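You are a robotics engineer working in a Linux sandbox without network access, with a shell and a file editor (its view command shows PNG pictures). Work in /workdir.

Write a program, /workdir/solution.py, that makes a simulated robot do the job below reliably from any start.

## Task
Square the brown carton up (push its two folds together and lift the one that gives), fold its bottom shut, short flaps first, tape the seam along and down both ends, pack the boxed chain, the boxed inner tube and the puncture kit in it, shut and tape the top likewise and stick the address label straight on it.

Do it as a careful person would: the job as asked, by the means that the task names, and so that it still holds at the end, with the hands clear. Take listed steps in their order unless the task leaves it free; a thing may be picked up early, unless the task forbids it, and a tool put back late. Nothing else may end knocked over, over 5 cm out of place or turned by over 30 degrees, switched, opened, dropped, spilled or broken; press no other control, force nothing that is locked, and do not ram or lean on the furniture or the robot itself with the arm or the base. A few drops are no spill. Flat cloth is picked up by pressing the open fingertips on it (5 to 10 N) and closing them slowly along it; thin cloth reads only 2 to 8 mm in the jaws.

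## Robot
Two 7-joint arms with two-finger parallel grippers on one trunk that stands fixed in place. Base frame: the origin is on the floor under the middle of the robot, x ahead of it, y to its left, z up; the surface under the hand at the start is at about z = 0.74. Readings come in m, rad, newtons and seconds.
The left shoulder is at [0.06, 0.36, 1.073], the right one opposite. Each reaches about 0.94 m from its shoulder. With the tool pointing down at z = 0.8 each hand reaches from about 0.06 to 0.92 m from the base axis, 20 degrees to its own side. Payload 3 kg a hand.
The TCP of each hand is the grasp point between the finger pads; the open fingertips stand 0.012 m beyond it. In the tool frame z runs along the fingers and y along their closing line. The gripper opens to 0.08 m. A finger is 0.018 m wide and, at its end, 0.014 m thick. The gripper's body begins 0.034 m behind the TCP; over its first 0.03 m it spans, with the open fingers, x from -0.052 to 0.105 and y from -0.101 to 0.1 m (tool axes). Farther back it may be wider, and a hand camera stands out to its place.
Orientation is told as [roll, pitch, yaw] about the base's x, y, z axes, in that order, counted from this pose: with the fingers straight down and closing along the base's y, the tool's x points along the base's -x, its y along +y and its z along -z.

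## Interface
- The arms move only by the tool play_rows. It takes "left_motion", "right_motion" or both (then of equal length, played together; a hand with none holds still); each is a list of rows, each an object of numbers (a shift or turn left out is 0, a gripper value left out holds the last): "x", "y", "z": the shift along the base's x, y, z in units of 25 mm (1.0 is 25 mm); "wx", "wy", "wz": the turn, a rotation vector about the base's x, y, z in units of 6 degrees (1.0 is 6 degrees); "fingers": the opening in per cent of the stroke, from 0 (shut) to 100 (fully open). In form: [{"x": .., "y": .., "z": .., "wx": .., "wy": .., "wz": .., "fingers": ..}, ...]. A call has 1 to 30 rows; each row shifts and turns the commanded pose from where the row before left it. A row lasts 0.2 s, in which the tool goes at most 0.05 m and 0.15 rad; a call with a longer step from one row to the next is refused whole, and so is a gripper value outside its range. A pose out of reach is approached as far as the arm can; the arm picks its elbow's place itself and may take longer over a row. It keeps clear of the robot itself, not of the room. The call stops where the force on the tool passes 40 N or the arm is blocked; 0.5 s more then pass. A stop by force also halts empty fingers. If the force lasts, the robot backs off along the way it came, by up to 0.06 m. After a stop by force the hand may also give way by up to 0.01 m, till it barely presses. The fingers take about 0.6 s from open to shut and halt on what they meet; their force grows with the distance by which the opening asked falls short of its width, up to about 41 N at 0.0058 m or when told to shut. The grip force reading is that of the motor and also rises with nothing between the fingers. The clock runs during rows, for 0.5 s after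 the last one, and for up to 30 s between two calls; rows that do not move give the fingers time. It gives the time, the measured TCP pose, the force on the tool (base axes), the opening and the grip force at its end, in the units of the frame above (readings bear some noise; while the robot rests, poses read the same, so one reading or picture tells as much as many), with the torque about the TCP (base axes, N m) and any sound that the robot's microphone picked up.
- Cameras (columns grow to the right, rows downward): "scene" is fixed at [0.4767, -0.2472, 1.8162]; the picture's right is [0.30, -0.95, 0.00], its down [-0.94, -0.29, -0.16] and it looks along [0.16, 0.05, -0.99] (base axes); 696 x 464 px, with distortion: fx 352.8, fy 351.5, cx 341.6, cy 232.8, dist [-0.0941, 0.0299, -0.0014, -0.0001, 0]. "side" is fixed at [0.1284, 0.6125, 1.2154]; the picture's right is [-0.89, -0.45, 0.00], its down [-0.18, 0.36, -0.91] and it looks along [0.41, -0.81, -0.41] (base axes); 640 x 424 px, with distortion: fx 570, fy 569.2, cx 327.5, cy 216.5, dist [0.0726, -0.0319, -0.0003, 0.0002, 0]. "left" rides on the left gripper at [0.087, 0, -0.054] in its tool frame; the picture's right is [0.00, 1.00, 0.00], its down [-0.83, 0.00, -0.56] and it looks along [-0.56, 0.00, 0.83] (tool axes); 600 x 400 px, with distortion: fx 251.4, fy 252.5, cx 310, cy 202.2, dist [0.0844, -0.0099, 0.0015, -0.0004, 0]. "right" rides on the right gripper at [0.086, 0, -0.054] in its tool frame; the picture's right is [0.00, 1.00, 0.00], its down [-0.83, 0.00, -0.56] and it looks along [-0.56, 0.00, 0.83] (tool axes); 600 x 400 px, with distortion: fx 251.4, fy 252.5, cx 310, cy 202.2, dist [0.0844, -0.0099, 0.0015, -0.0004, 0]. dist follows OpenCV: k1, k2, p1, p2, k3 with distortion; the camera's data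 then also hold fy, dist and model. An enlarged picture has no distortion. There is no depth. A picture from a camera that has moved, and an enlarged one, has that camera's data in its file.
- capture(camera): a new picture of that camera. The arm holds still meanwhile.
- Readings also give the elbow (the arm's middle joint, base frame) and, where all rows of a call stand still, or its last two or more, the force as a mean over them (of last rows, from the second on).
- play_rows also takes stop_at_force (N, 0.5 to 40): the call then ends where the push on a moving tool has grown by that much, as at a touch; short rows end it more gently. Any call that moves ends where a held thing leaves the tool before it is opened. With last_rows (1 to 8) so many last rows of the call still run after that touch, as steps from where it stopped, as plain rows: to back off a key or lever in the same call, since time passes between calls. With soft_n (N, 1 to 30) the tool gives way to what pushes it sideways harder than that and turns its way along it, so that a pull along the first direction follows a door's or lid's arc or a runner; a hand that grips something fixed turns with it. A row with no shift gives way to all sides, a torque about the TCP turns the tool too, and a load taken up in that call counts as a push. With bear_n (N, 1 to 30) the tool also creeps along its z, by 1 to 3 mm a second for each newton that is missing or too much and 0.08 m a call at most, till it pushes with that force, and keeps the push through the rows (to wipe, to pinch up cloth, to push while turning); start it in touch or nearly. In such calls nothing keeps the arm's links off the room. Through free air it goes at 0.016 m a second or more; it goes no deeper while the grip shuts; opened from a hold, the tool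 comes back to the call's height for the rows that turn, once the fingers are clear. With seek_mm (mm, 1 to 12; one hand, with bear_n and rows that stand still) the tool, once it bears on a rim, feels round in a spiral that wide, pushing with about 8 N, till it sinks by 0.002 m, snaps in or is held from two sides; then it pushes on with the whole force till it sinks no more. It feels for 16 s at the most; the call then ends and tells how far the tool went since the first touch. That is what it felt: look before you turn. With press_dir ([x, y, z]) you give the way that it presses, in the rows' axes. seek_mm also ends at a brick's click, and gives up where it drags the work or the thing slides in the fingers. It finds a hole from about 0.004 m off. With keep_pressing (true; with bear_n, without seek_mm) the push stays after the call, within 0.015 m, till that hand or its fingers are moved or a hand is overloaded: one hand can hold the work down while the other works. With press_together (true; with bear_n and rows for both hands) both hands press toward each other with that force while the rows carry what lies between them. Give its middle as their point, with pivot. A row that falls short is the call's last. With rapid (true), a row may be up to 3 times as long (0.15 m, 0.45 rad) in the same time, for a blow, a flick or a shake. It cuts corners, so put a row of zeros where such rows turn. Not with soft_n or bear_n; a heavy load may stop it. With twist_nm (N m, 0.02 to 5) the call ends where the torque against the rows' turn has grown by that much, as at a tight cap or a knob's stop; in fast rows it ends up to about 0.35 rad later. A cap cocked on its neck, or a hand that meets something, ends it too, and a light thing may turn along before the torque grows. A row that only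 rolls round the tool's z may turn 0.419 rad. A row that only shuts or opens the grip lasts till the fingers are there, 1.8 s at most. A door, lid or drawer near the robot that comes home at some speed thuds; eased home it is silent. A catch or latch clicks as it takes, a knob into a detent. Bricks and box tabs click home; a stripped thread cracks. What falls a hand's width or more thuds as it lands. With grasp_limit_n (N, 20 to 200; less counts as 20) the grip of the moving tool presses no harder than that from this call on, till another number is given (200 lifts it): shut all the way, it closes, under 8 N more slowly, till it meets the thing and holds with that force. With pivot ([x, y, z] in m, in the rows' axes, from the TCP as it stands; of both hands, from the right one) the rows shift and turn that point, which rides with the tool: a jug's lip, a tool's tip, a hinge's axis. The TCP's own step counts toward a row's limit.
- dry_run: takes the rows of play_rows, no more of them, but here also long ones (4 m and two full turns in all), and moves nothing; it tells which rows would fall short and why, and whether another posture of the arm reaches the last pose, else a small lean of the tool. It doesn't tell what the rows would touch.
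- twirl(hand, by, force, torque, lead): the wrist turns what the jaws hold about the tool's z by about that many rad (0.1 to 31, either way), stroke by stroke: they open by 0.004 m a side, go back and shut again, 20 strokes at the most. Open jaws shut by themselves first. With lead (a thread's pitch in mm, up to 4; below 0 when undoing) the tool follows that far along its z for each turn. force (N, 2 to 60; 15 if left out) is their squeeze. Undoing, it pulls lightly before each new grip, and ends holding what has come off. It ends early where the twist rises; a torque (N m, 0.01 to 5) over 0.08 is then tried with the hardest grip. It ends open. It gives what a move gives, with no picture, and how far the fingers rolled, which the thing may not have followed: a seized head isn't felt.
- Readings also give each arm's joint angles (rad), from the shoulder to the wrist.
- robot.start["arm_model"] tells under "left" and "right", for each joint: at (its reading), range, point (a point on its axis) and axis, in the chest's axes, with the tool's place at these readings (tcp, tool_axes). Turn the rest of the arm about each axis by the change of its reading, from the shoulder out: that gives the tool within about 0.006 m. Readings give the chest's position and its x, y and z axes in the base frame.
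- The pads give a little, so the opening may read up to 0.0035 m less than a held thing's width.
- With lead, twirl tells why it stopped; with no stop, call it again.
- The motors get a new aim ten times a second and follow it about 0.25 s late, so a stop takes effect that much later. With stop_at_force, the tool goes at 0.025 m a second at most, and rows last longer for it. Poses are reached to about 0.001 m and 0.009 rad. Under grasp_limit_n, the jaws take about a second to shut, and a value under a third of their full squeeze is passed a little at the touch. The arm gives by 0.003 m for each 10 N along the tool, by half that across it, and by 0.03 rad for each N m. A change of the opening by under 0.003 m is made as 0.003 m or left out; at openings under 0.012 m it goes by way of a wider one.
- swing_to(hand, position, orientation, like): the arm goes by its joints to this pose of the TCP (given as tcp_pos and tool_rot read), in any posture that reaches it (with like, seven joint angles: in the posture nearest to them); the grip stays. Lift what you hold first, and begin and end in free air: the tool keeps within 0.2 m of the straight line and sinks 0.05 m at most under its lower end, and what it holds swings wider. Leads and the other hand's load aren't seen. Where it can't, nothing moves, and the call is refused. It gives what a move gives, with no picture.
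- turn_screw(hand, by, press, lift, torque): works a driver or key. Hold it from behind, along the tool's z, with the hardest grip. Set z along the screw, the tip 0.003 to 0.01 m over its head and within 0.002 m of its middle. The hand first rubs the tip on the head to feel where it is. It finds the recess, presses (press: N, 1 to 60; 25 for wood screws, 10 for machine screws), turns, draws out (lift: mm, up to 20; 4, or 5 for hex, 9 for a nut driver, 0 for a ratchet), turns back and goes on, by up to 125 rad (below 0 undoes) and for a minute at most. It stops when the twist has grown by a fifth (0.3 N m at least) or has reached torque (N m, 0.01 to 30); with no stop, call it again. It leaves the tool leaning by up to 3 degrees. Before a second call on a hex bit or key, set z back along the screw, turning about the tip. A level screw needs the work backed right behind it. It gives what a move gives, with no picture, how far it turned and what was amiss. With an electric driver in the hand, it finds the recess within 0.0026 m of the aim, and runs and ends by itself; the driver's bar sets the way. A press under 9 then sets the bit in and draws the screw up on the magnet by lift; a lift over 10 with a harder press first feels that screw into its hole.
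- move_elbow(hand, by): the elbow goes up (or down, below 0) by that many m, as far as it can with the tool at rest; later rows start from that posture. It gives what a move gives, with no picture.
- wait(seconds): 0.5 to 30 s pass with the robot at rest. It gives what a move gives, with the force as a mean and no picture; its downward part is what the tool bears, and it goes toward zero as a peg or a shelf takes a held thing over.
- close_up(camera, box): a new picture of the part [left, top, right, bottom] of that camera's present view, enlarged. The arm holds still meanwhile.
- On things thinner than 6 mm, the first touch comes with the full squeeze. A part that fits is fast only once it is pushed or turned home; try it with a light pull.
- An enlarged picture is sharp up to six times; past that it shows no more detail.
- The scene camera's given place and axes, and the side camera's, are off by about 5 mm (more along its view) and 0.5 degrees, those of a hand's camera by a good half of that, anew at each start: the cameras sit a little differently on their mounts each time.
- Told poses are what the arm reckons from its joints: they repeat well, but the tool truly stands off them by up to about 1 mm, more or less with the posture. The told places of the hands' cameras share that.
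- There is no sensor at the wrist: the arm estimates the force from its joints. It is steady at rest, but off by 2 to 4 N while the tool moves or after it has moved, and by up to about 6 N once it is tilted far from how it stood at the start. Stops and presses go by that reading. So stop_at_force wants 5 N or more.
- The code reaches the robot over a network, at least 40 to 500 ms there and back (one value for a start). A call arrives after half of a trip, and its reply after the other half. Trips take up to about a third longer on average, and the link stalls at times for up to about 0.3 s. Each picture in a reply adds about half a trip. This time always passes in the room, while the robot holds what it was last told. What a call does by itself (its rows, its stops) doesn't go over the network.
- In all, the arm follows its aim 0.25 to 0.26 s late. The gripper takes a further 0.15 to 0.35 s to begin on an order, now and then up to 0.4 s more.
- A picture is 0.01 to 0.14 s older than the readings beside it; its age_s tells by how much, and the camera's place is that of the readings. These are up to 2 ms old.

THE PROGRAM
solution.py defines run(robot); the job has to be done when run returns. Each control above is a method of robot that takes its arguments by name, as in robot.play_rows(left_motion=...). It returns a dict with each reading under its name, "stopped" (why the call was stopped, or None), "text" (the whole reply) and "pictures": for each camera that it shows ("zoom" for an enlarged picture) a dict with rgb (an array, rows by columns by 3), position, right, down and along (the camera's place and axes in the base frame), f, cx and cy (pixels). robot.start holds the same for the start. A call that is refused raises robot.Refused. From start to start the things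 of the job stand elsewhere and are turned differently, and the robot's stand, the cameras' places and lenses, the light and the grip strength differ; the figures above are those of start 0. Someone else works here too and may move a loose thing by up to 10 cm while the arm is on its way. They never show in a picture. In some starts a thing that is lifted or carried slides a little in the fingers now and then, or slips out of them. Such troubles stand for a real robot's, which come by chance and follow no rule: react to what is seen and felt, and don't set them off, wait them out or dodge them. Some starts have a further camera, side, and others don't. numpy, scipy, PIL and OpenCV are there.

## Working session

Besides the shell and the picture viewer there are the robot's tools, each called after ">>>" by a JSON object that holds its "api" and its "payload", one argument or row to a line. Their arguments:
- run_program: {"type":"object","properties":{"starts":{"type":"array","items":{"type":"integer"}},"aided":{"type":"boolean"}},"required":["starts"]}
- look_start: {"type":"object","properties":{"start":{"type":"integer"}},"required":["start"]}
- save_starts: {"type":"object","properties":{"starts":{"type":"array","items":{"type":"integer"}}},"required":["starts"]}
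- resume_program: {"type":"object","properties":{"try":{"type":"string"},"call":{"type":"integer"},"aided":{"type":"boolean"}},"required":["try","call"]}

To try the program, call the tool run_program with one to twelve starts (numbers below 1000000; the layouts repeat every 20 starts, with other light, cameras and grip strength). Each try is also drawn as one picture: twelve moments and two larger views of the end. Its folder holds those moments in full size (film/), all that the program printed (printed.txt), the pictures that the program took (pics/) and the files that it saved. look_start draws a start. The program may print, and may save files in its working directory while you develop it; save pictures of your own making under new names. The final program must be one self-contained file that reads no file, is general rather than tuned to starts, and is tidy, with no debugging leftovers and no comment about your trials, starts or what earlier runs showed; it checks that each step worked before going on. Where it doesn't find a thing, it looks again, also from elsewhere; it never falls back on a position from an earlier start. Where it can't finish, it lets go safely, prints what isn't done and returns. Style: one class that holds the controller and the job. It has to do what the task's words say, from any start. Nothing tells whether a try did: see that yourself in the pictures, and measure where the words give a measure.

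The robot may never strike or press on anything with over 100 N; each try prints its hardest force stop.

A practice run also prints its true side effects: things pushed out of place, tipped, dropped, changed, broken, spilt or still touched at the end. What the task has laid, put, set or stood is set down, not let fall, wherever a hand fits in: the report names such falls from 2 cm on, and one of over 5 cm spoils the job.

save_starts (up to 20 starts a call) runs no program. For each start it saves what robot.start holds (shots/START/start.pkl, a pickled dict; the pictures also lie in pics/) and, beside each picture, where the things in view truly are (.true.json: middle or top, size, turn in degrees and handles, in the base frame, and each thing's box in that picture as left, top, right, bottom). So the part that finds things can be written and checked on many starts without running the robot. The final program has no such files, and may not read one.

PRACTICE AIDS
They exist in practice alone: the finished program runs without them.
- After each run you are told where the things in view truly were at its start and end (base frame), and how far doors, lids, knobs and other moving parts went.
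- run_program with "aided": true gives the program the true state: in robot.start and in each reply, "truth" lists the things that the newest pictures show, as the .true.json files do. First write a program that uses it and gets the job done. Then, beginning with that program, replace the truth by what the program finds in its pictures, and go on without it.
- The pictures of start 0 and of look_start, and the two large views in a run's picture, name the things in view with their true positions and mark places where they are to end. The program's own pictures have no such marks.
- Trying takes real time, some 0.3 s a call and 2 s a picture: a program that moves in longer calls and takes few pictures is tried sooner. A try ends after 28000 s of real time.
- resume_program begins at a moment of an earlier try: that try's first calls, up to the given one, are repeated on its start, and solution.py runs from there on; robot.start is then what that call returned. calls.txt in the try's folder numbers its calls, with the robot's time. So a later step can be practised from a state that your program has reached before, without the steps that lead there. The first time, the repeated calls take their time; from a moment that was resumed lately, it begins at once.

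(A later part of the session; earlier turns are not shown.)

```bash
cd /workdir && tail -32 runs/062_start18/trace.txt | cut -c1-260; echo; tail -22 runs/062_start19/trace.txt | cut -c1-260; tail -22 runs/062_start19/calls.txt; tail -14 runs/062_start19/log.txt; ls -la --time-style=full-iso runs/062_start19/*.pkl | tail -12
```

```text
341 t881 play_rows lay_label stick_label r p[ 0.587 -0.048  0.858] F[-0.3, -2.2, 0.0] g0.0004 q[-0.06  0.69  0.83  2.09 -1.82  1.23  0.82] bB90 bT90 bW92 fB90 fT90 lB90 lT90 lW88 rB90 rT90 [('rton', [0.68, 0.033, 0.787], -26.0, 90)]
342 t883 play_rows lay_label stick_label r p[ 0.587 -0.048  0.858] F[-0.4, -2.5, 1.5] g0.0122 q[-0.05  0.69  0.83  2.09 -1.82  1.23  0.82] bB90 bT90 bW92 fB90 fT90 lB90 lT90 lW88 rB90 rT90 [('rton', [0.68, 0.033, 0.787], -26.0, 90)]
343 t885 play_rows lay_label stick_label r p[ 0.551 -0.03   0.861] F[0.4, -3.1, -0.3] g0.0123 q[-0.03  0.67  0.87  2.14 -1.78  1.29  0.86] bB90 bT90 bW92 fB90 fT90 lB90 lT90 lW88 rB90 rT90 [('rton', [0.679, 0.033, 0.787], -26.0, 90)]
344 t887 play_rows step lay_label r p[ 0.552 -0.031  1.031] F[-1.0, -3.1, -1.9] g0.0123 q[-0.28  0.25  1.13  2.17 -1.41  1.13  0.55] bB90 bT90 bW92 fB90 fT90 lB90 lT90 lW88 rT90 rW88 [('rton', [0.679, 0.033, 0.787], -26.0, 90)]
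345 t891 swing_to lay_label stick_label r p[ 0.606 -0.129  1.019] F[-2.1, -0.1, -1.1] g0.0123 q[ 1.15  0.25 -0.79  1.97  0.21  1.   -0.35] bB90 bT90 bW92 fT90 lB90 lT90 lW88 rB90 rT90 rW88 [('rton', [0.679, 0.033, 0.787], -26.0, 90)]
346 t895 play_rows travel watch l p[0.585 0.1   1.081] F[0.3, -2.3, -2.7] g0.08 q[ 0.45  0.01 -0.03  2.09  0.25  0.85 -0.86] r p[ 0.712 -0.176  1.081] F[-0.7, -0.9, -1.3] g0.08 q[ 0.6   0.5  -0.52  1.42  0.51  1.4  -2.  ] bT90 bW92 fT90 lB90 lT90 lW88 rB90 rT9
347 t897 play_rows travel watch l p[0.584 0.099 1.08 ] F[1.3, -2.2, -3.0] g0.08 q[ 0.45  0.01 -0.03  2.09  0.25  0.85 -0.86] r p[ 0.712 -0.176  1.081] F[-0.4, -1.0, -1.1] g0.08 q[ 0.6   0.5  -0.52  1.42  0.51  1.4  -2.  ] bT90 bW92 fT90 lB90 lT90 lW88 rB90 rT9
348 t0 capture watch find_carton bT90 bW92 fT90 lB90 lT90 lW88 rB90 rT90 rW88 [('rton', [0.679, 0.033, 0.787], -26.0, 90)]
349 t0 capture watch find_carton bT90 bW92 fT90 lB90 lT90 lW88 rB90 rT90 rW88 [('rton', [0.679, 0.033, 0.787], -26.0, 90)]
350 t906 play_rows step let_go l p[0.405 0.352 1.102] F[-1.0, -0.8, -1.0] g0.08 q[ 0.2  -0.7  -0.17  2.63 -0.07  1.17 -0.97] r p[ 0.676 -0.114  0.922] F[-1.5, -1.0, -1.1] g0.0302 q[ 1.06  0.69 -0.82  1.72  0.63  1.01  0.1 ] bB90 bT90 bW92 fB90 fT90 lT90 rB90 r
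351 t910 play_rows travel let_go l p[0.381 0.379 1.079] F[-0.5, 1.5, 0.5] g0.08 q[ 0.15 -0.75 -0.18  2.71 -0.14  1.18 -0.98] r p[ 0.38 -0.6   1.08] F[-0.5, 0.0, -0.9] g0.08 q[ 0.6  -0.98 -1.01  2.45 -0.79  1.42 -1.02]  [('rton', [0.679, 0.033, 0.787], -26.0, 9
352 t911 play_rows travel let_go l p[0.381 0.379 1.079] F[0.0, 1.3, 0.2] g0.08 q[ 0.15 -0.75 -0.18  2.71 -0.14  1.18 -0.98] r p[ 0.38 -0.6   1.08] F[-0.3, -0.5, -1.0] g0.08 q[ 0.6  -0.98 -1.01  2.45 -0.79  1.42 -1.02]  [('rton', [0.679, 0.033, 0.787], -26.0, 9
353 t915 play_rows travel watch l p[0.582 0.1   1.08 ] F[-2.2, -0.4, 1.2] g0.08 q[ 0.45 -0.   -0.02  2.11  0.24  0.83 -0.85] r p[ 0.711 -0.175  1.08 ] F[-0.8, -0.5, -0.1] g0.08 q[ 2.49 -0.88 -1.84  1.41 -0.57  1.43 -1.42] bT90 bW92 fT90 lB90 lT90 lW88 rB90 rT9
354 t916 play_rows raise_elbow travel r p[ 0.711 -0.176  1.08 ] F[-0.6, -1.0, 0.0] g0.08 q[ 2.49 -0.88 -1.84  1.41 -0.57  1.43 -1.41] bT90 bW92 fT90 lB90 lT90 lW88 rB90 rT90 rW88 [('rton', [0.679, 0.033, 0.787], -26.0, 90)]
355 t921 swing_to raise_elbow travel r p[ 0.711 -0.176  1.079] F[-0.4, -0.8, -0.8] g0.08 q[-0.2   0.49  0.52  1.44  0.03  1.32 -1.74] bT90 bW92 fT90 lB90 lT90 lW88 rB90 rT90 rW88 [('rton', [0.679, 0.033, 0.787], -26.0, 90)]
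356 t922 play_rows travel watch l p[0.582 0.1   1.08 ] F[-1.8, 1.1, 0.3] g0.08 q[ 0.45 -0.   -0.02  2.11  0.24  0.83 -0.85] r p[ 0.711 -0.176  1.081] F[-1.0, -1.3, -0.8] g0.08 q[-0.2   0.49  0.52  1.44  0.04  1.31 -1.75] bT90 bW92 fT90 lB90 lT90 lW88 rB90 rT90
357 t0 capture watch find_carton bT90 bW92 fT90 lB90 lT90 lW88 rB90 rT90 rW88 [('rton', [0.679, 0.033, 0.787], -26.0, 90)]
358 t0 capture watch find_carton bT90 bW92 fT90 lB90 lT90 lW88 rB90 rT90 rW88 [('rton', [0.679, 0.033, 0.787], -26.0, 90)]
359 t926 play_rows travel watch l p[0.582 0.1   1.08 ] F[-0.7, 0.3, -0.1] g0.08 q[ 0.44  0.   -0.02  2.1   0.24  0.84 -0.86] r p[ 0.711 -0.174  1.08 ] F[-0.3, -1.3, -1.1] g0.08 q[-0.2   0.49  0.52  1.44  0.04  1.31 -1.74] bT90 bW92 fT90 lB90 lT90 lW88 rB90 rT9
360 t927 play_rows travel watch l p[0.582 0.1   1.08 ] F[-0.7, 0.3, 0.0] g0.08 q[ 0.44  0.   -0.02  2.1   0.24  0.84 -0.86] r p[ 0.711 -0.174  1.08 ] F[-0.2, -1.4, -0.9] g0.08 q[-0.2   0.49  0.52  1.44  0.04  1.31 -1.74] bT90 bW92 fT90 lB90 lT90 lW88 rB90 rT90
361 t0 capture watch find_carton bT90 bW92 fT90 lB90 lT90 lW88 rB90 rT90 rW88 [('rton', [0.679, 0.033, 0.787], -26.0, 90)]
362 t0 capture watch find_carton bT90 bW92 fT90 lB90 lT90 lW88 rB90 rT90 rW88 [('rton', [0.679, 0.033, 0.787], -26.0, 90)]
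363 t934 play_rows travel stick_label l p[0.38 0.38 1.08] F[-0.4, -0.3, 0.4] g0.08 q[ 0.14 -0.75 -0.18  2.71 -0.13  1.18 -0.98] r p[ 0.662 -0.087  0.883] F[-0.7, -2.2, -0.6] g0.0295 q[ 0.4   0.56  0.03  1.77 -0.02  0.81  0.91] bB90 bT90 bW92 fB90 fT90 lT90 lW8
364 t936 play_rows travel stick_label l p[0.38 0.38 1.08] F[-0.1, 1.2, 0.7] g0.08 q[ 0.14 -0.75 -0.18  2.71 -0.13  1.18 -0.98] r p[ 0.662 -0.086  0.859] F[-0.9, -1.9, -0.7] g0.0295 q[ 0.4   0.61  0.03  1.77 -0.03  0.77  0.91] bB90 bT90 bW92 fB90 fT90 lB90 lT90
365 t942 play_rows stick_label f r p[ 0.59 -0.05  0.85] F[-2.5, -1.9, 0.6] g0.0295 q[ 0.49  0.51  0.04  1.97 -0.04  0.67  1.02] bB90 bT90 bW92 fB90 fT90 lB90 lT90 lW88 rB90 rT90 [('rton', [0.679, 0.033, 0.787], -26.0, 90)]
366 t944 play_rows stick_label f r p[ 0.591 -0.049  0.858] F[-2.1, -1.1, -2.0] g0.0295 q[ 0.49  0.49  0.04  1.97 -0.04  0.68  1.02] bB90 bT90 bW92 fB90 fT90 lB90 lT90 lW88 rB90 rT90 [('rton', [0.679, 0.033, 0.787], -26.0, 90)]
367 t949 play_rows travel watch l p[0.582 0.1   1.08 ] F[-2.9, 0.7, 0.6] g0.08 q[ 0.44  0.   -0.01  2.1   0.24  0.85 -0.86] r p[ 0.711 -0.176  1.08 ] F[-0.6, -2.0, -0.6] g0.08 q[-0.11  0.46  0.4   1.44  0.1   1.31 -1.78] bT90 bW92 fT90 lB90 lT90 lW88 rB90 rT90
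368 t951 play_rows travel watch l p[0.582 0.1   1.08 ] F[-2.6, 0.4, 0.5] g0.08 q[ 0.44  0.   -0.01  2.1   0.24  0.84 -0.86] r p[ 0.711 -0.176  1.08 ] F[-0.2, -2.3, -0.4] g0.08 q[-0.11  0.46  0.4   1.45  0.1   1.31 -1.77] bT90 bW92 fT90 lB90 lT90 lW88 rB90 rT90
369 t0 capture watch find_carton bT90 bW92 fT90 lB90 lT90 lW88 rB90 rT90 rW88 [('rton', [0.679, 0.033, 0.787], -26.0, 90)]
370 t0 capture watch find_carton bT90 bW92 fT90 lB90 lT90 lW88 rB90 rT90 rW88 [('rton', [0.679, 0.033, 0.787], -26.0, 90)]
371 t957 play_rows travel stick_label l p[0.38 0.38 1.08] F[-1.6, 1.4, -1.6] g0.08 q[ 0.14 -0.76 -0.18  2.72 -0.13  1.18 -0.99] r p[ 0.379 -0.6    1.081] F[-2.1, -0.5, -0.1] g0.08 q[-0.63 -0.46 -0.01  2.52 -0.    1.09 -1.69]  [('rton', [0.679, 0.033, 0.787], -
372 t958 play_rows travel stick_label l p[0.38  0.379 1.08 ] F[-1.3, 1.2, -2.7] g0.08 q[ 0.14 -0.76 -0.18  2.72 -0.13  1.18 -0.99] r p[ 0.379 -0.6    1.08 ] F[-2.0, -0.6, -0.3] g0.08 q[-0.63 -0.46 -0.01  2.51 -0.    1.09 -1.69]  [('rton', [0.679, 0.033, 0.787]

340 t0 capture watch find_carton bT90 bW91 fT90 lB90 lT90 lW89 rB90 rT90 rW89 [('rton', [0.625, -0.026, 0.787], -11.0, 90)]
341 t1063 play_rows step let_go l p[0.477 0.196 1.102] F[0.6, 0.7, -0.1] g0.08 q[ 0.26 -0.39  0.07  2.42  0.17  1.   -0.86] r p[ 0.673 -0.211  1.006] F[0.6, -0.6, -1.0] g0.0301 q[ 0.63  0.37 -0.49  1.78  0.37  1.1  -1.07] bB90 bT90 bW91 fT90 lT90 lW89 rB90 rT9
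342 t1068 play_rows travel let_go l p[0.38 0.38 1.08] F[0.3, -0.1, -1.5] g0.08 q[ 0.06 -0.75 -0.11  2.72 -0.08  1.17 -1.04] r p[ 0.38 -0.6   1.08] F[1.2, 1.3, -1.9] g0.08 q[ 0.2  -0.64 -0.75  2.49 -0.45  1.18 -1.32]  [('rton', [0.625, -0.026, 0.787], -11.0, 90
343 t1070 play_rows travel let_go l p[0.38 0.38 1.08] F[0.2, 1.2, -1.0] g0.08 q[ 0.06 -0.75 -0.11  2.72 -0.08  1.17 -1.04] r p[ 0.379 -0.6    1.08 ] F[0.6, -0.6, -1.4] g0.08 q[ 0.19 -0.64 -0.75  2.5  -0.45  1.18 -1.32]  [('rton', [0.625, -0.026, 0.787], -11.0,
344 t1073 play_rows travel watch l p[0.546 0.037 1.081] F[0.8, 0.2, -0.5] g0.08 q[ 0.38 -0.01  0.18  2.12  0.2   0.81 -0.7 ] r p[ 0.676 -0.237  1.08 ] F[1.5, -0.4, -3.0] g0.08 q[ 0.72  0.37 -0.71  1.64  0.5   1.37 -2.11] bT90 bW91 fT90 lB90 lT90 lW89 rB90 rT90
345 t1075 play_rows travel watch l p[0.547 0.038 1.081] F[1.7, 0.4, -0.1] g0.08 q[ 0.38 -0.01  0.18  2.12  0.2   0.81 -0.7 ] r p[ 0.676 -0.238  1.08 ] F[2.3, -0.2, -2.3] g0.08 q[ 0.72  0.37 -0.71  1.64  0.5   1.37 -2.11] bT90 bW91 fT90 lB90 lT90 lW89 rB90 rT90
346 t0 capture watch find_carton bT90 bW91 fT90 lB90 lT90 lW89 rB90 rT90 rW89 [('rton', [0.625, -0.026, 0.787], -11.0, 90)]
347 t0 capture watch find_carton bT90 bW91 fT90 lB90 lT90 lW89 rB90 rT90 rW89 [('rton', [0.625, -0.026, 0.787], -11.0, 90)]
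348 t1080 play_rows travel watch l p[0.547 0.038 1.08 ] F[2.0, -0.1, 0.4] g0.08 q[ 0.37 -0.01  0.18  2.12  0.21  0.8  -0.71] r p[ 0.675 -0.238  1.08 ] F[0.3, -0.5, -2.0] g0.08 q[ 0.73  0.36 -0.71  1.65  0.5   1.35 -2.12] bT90 bW91 fT90 lB90 lT90 lW89 rB90 rT90
349 t1081 play_rows travel watch l p[0.547 0.038 1.08 ] F[2.0, -0.1, 0.5] g0.08 q[ 0.37 -0.01  0.18  2.12  0.21  0.8  -0.71] r p[ 0.675 -0.238  1.08 ] F[0.4, -0.8, -1.9] g0.08 q[ 0.73  0.36 -0.71  1.65  0.5   1.35 -2.12] bT90 bW91 fT90 lB90 lT90 lW89 rB90 rT90
350 t0 capture watch find_carton bT90 bW91 fT90 lB90 lT90 lW89 rB90 rT90 rW89 [('rton', [0.625, -0.026, 0.787], -11.0, 90)]
351 t0 capture watch find_carton bT90 bW91 fT90 lB90 lT90 lW89 rB90 rT90 rW89 [('rton', [0.625, -0.026, 0.787], -11.0, 90)]
352 t1089 play_rows travel stick_label l p[0.38 0.38 1.08] F[-0.7, 1.1, -0.8] g0.08 q[ 0.07 -0.75 -0.12  2.71 -0.09  1.17 -1.03] r p[ 0.64  -0.143  0.883] F[0.0, -1.1, -2.4] g0.03 q[ 1.2   0.72 -0.94  1.91  0.74  0.91  0.08] bB90 bT90 bW91 fB90 fT90 lB90 lT90 
353 t1100 play_rows travel stick_label l p[0.38 0.38 1.08] F[-1.0, 1.7, -1.4] g0.08 q[ 0.07 -0.75 -0.12  2.71 -0.09  1.17 -1.03] r p[ 0.641 -0.143  0.858] F[0.1, -1.0, -2.1] g0.03 q[ 1.17  0.75 -0.89  1.91  0.78  0.87  0.06] bB90 bT90 bW91 fB90 fT90 lB90 lT90 
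354 t1107 play_rows stick_label f r p[ 0.562 -0.129  0.849] F[-0.1, -1.1, -1.0] g0.03 q[ 1.38  0.63 -0.94  2.16  0.79  0.74  0.08] bB90 bT90 bW91 fB90 fT90 lB90 lT90 lW89 rB90 rT90 [('rton', [0.625, -0.026, 0.787], -11.0, 90)]
355 t1109 play_rows stick_label f r p[ 0.562 -0.129  0.858] F[0.5, -0.4, -3.0] g0.03 q[ 1.39  0.61 -0.96  2.17  0.77  0.75  0.1 ] bB90 bT90 bW91 fB90 fT90 lB90 lT90 lW89 rB90 rT90 [('rton', [0.625, -0.026, 0.787], -11.0, 90)]
356 t1115 play_rows travel watch l p[0.547 0.039 1.081] F[0.6, -1.1, -1.0] g0.08 q[ 0.38 -0.01  0.17  2.13  0.21  0.8  -0.72] r p[ 0.676 -0.238  1.08 ] F[2.3, -0.7, -2.2] g0.0796 q[ 0.76  0.37 -0.75  1.65  0.52  1.36 -2.12] bT90 bW91 fT90 lB90 lT90 lW89 rB90 r
357 t1117 play_rows travel watch l p[0.546 0.038 1.081] F[0.9, -0.7, -0.7] g0.08 q[ 0.38 -0.01  0.17  2.12  0.21  0.8  -0.71] r p[ 0.676 -0.238  1.08 ] F[2.2, -0.5, -2.2] g0.0796 q[ 0.76  0.37 -0.75  1.65  0.52  1.36 -2.12] bT90 bW91 fT90 lB90 lT90 lW89 rB90 r
358 t0 capture watch find_carton bT90 bW91 fT90 lB90 lT90 lW89 rB90 rT90 rW89 [('rton', [0.625, -0.026, 0.787], -11.0, 90)]
359 t0 capture watch find_carton bT90 bW91 fT90 lB90 lT90 lW89 rB90 rT90 rW89 [('rton', [0.625, -0.026, 0.787], -11.0, 90)]
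360 t1124 play_rows travel stick_label l p[0.381 0.38  1.079] F[0.0, 0.6, -1.3] g0.08 q[ 0.05 -0.74 -0.1   2.72 -0.08  1.17 -1.04] r p[ 0.38  -0.601  1.08 ] F[2.2, 0.8, -2.5] g0.0796 q[ 0.26 -0.67 -0.81  2.48 -0.5   1.21 -1.27]  [('rton', [0.625, -0.026, 0.787
361 t1126 play_rows travel stick_label l p[0.381 0.38  1.079] F[-1.0, 0.1, -1.5] g0.08 q[ 0.05 -0.74 -0.1   2.71 -0.08  1.17 -1.04] r p[ 0.38 -0.6   1.08] F[0.1, 0.4, -1.2] g0.0796 q[ 0.27 -0.67 -0.8   2.48 -0.5   1.21 -1.27]  [('rton', [0.625, -0.026, 0.787],
340 1055.8 s capture
341 1063.3 s play_rows
342 1067.5 s play_rows
343 1069.7 s play_rows
344 1073.3 s play_rows
345 1074.9 s play_rows
346 1075.4 s capture
347 1076.2 s capture
348 1079.6 s play_rows
349 1081.0 s play_rows
350 1081.6 s capture
351 1082.4 s capture
352 1089.3 s play_rows
353 1100.0 s play_rows
354 1107.1 s play_rows
355 1109.2 s play_rows
356 1114.6 s play_rows
357 1116.8 s play_rows
358 1117.5 s capture
359 1118.2 s capture
360 1124.0 s play_rows
361 1125.5 s play_rows
   rec[325] label (0.824,-0.304,9.9) q0.51 err [-0.8 -0.3 -0.1]
   swing 326 right -> [ 0.1  0.5 -0.2  1.6 -2.4 -0.4  0.7]
   swing 336 right -> [ 0.8  0.1 -0.5  2.1  0.1  1.  -0.7]
   see[340] upright r0.018 (0.611,-0.100,-11.4) [90 90 90 90  0] q0.29 dguess [-11   1  -2] | err [ 0.3  1.3 -0.4] true [90. 90. 90. 90. -1.] 1s
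   see[340] upright r0.13 (0.611,-0.100,-11.4) [90 90 90 90  0] q0.29 dguess [-11   1  -2] | err [ 0.3  1.3 -0.4] true [90. 90. 90. 90. -1.] 1s
   label (array([ -3., -37.]), np.float64(0.5)) [0.601, -0.135, 0.835] -100.0 0
   FAIL the controller broke the call off; the robot may have moved ['f:1789', 'stick_label:1601', 'travel:647', 'move:580', 'call:1683', 'call:535', 'call:67', '_answer:53']
   see[347] upright r0.018 (0.611,-0.100,-11.6) [90 90 90 90  0] q0.28 dguess [-1  0  0] | err [-0.4  1.4 -0.6] true [90. 90. 90. 90. -1.] 2s
[16] stick the label on call 347 t1075 real 4440 retry
   see[351] upright r0.018 (0.611,-0.100,-11.6) [90 90 90 90  0] q0.27 dguess [1 0 0] | err [ 0.3  1.4 -0.6] true [90. 90. 90. 90. -1.] 1s
   label (array([ -3., -37.]), np.float64(1.1)) [0.601, -0.135, 0.835] -100.0 0
   see[359] upright r0.018 (0.611,-0.100,-11.6) [90 90 90 90  0] q0.28 dguess [-1  0  0] | err [-0.4  1.4 -0.6] true [90. 90. 90. 90. -1.] 2s
   label (array([ -2., -37.]), np.float64(1.1)) [0.601, -0.135, 0.835] -100.0 0
END call 361 t1126 real 4676
-rw-r--r-- 1 agent agent 1929823 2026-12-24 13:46:52.482098244 +0000 runs/062_start19/view_169.pkl
-rw-r--r-- 1 agent agent 1929818 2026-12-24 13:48:21.343014622 +0000 runs/062_start19/view_181.pkl
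-rw-r--r-- 1 agent agent 1929818 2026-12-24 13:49:14.636086976 +0000 runs/062_start19/view_207.pkl
-rw-r--r-- 1 agent agent 1929749 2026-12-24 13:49:55.848404144 +0000 runs/062_start19/view_226.pkl
-rw-r--r-- 1 agent agent 1929676 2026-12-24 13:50:37.434904104 +0000 runs/062_start19/view_245.pkl
-rw-r--r-- 1 agent agent 1929613 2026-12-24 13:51:07.196212132 +0000 runs/062_start19/view_254.pkl
-rw-r--r-- 1 agent agent 1929613 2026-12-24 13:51:58.186088308 +0000 runs/062_start19/view_267.pkl
-rw-r--r-- 1 agent agent 1929608 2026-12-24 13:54:49.017872225 +0000 runs/062_start19/view_314.pkl
-rw-r--r-- 1 agent agent 1929608 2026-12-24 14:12:07.898030188 +0000 runs/062_start19/view_340.pkl
-rw-r--r-- 1 agent agent 1929608 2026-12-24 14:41:17.553951613 +0000 runs/062_start19/view_347.pkl
-rw-r--r-- 1 agent agent 1929608 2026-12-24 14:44:21.699451501 +0000 runs/062_start19/view_351.pkl
-rw-r--r-- 1 agent agent 1929608 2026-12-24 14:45:10.111275146 +0000 runs/062_start19/view_359.pkl
```

```bash
cd /workdir && ls -la --time-style=full-iso runs/062_start18/*.pkl | sort -k7 | tail -9 | awk '{print $7,$9}'; ls -la --time-style=full-iso runs/062_start19/*.pkl | sort -k7 | tail -10 | awk '{print $7,$9}'; ls -la --time-style=full-iso runs/062_start*/film.png runs/062_start*/film -d | awk '{print $6,$7,$9}'; sed -n 312,342p runs/062_start19/calls.txt | tr '\n' ';'; ls -la --time-style=full-iso runs/062_start19/pics | tail -22 | awk '{print $6,$7,$9}'
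```

```text
13:53:12.886081160 runs/062_start18/ends_327.pkl
13:53:12.922081159 runs/062_start18/state_15.pkl
13:53:19.456882050 runs/062_start18/rec_331.pkl
13:53:19.463859676 runs/062_start18/state_16.pkl
13:53:24.759101983 runs/062_start18/rec_334.pkl
14:05:33.613947833 runs/062_start18/view_349.pkl
14:30:17.836818345 runs/062_start18/view_358.pkl
14:31:02.701979225 runs/062_start18/view_362.pkl
14:31:26.768043519 runs/062_start18/view_370.pkl
13:54:49.017872225 runs/062_start19/view_314.pkl
13:54:54.433495926 runs/062_start19/ends_318.pkl
13:54:54.446045960 runs/062_start19/state_15.pkl
13:55:01.876905120 runs/062_start19/rec_322.pkl
13:55:01.877823130 runs/062_start19/state_16.pkl
13:55:06.859807485 runs/062_start19/rec_325.pkl
14:12:07.898030188 runs/062_start19/view_340.pkl
14:41:17.553951613 runs/062_start19/view_347.pkl
14:44:21.699451501 runs/062_start19/view_351.pkl
14:45:10.111275146 runs/062_start19/view_359.pkl
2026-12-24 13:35:36.878128584 runs/062_start0/film
1970-01-01 00:00:00.000000000 runs/062_start0/film.png
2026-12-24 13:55:29.874075008 runs/062_start1/film
1970-01-01 00:00:00.000000000 runs/062_start1/film.png
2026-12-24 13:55:27.746075104 runs/062_start14/film
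1970-01-01 00:00:00.000000000 runs/062_start14/film.png
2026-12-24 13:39:27.782118215 runs/062_start15/film
1970-01-01 00:00:00.000000000 runs/062_start15/film.png
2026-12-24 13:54:12.182078497 runs/062_start16/film
1970-01-01 00:00:00.000000000 runs/062_start16/film.png
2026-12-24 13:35:52.978127861 runs/062_start17/film
1970-01-01 00:00:00.000000000 runs/062_start17/film.png
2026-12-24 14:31:58.973976698 runs/062_start18/film
1970-01-01 00:00:00.000000000 runs/062_start18/film.png
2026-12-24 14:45:46.681939527 runs/062_start19/film
1970-01-01 00:00:00.000000000 runs/062_start19/film.png
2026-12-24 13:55:40.314074539 runs/062_start7/film
1970-01-01 00:00:00.000000000 runs/062_start7/film.png
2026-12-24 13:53:57.026079178 runs/062_start9/film
1970-01-01 00:00:00.000000000 runs/062_start9/film.png
312 987.3 s play_rows;313 987.9 s capture;314 988.6 s capture;315 992.2 s play_rows;316 993.6 s play_rows;317 994.2 s capture;318 994.9 s capture;319 1002.3 s play_rows;320 1003.7 s play_rows;321 1005.1 s play_rows;322 1005.6 s capture;323 1010.5 s play_rows;324 1012.0 s play_rows;325 1012.5 s capture;326 1017.8 s swing_to;327 1020.2 s play_rows;328 1023.0 s play_rows;329 1025.0 s play_rows;330 1029.6 s play_rows;331 1033.2 s play_rows;332 1038.5 s play_rows;333 1040.5 s play_rows;334 1043.1 s play_rows;335 1045.3 s play_rows;336 1049.7 s swing_to;337 1053.0 s play_rows;338 1054.4 s play_rows;339 1055.0 s capture;340 1055.8 s capture;341 1063.3 s play_rows;342 1067.5 s play_rows;1970-01-01 00:00:00.000000000 362_right.json
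1970-01-01 00:00:00.000000000 362_right.png
1970-01-01 00:00:00.000000000 366_right.json
1970-01-01 00:00:00.000000000 366_right.png
1970-01-01 00:00:00.000000000 369_right.json
1970-01-01 00:00:00.000000000 369_right.png
1970-01-01 00:00:00.000000000 384_left.json
1970-01-01 00:00:00.000000000 384_left.png
1970-01-01 00:00:00.000000000 385_right.json
1970-01-01 00:00:00.000000000 385_right.png
1970-01-01 00:00:00.000000000 392_left.json
1970-01-01 00:00:00.000000000 392_left.png
1970-01-01 00:00:00.000000000 393_right.json
1970-01-01 00:00:00.000000000 393_right.png
1970-01-01 00:00:00.000000000 396_left.json
1970-01-01 00:00:00.000000000 396_left.png
1970-01-01 00:00:00.000000000 397_right.json
1970-01-01 00:00:00.000000000 397_right.png
1970-01-01 00:00:00.000000000 405_left.json
1970-01-01 00:00:00.000000000 405_left.png
1970-01-01 00:00:00.000000000 406_right.json
1970-01-01 00:00:00.000000000 406_right.png
```

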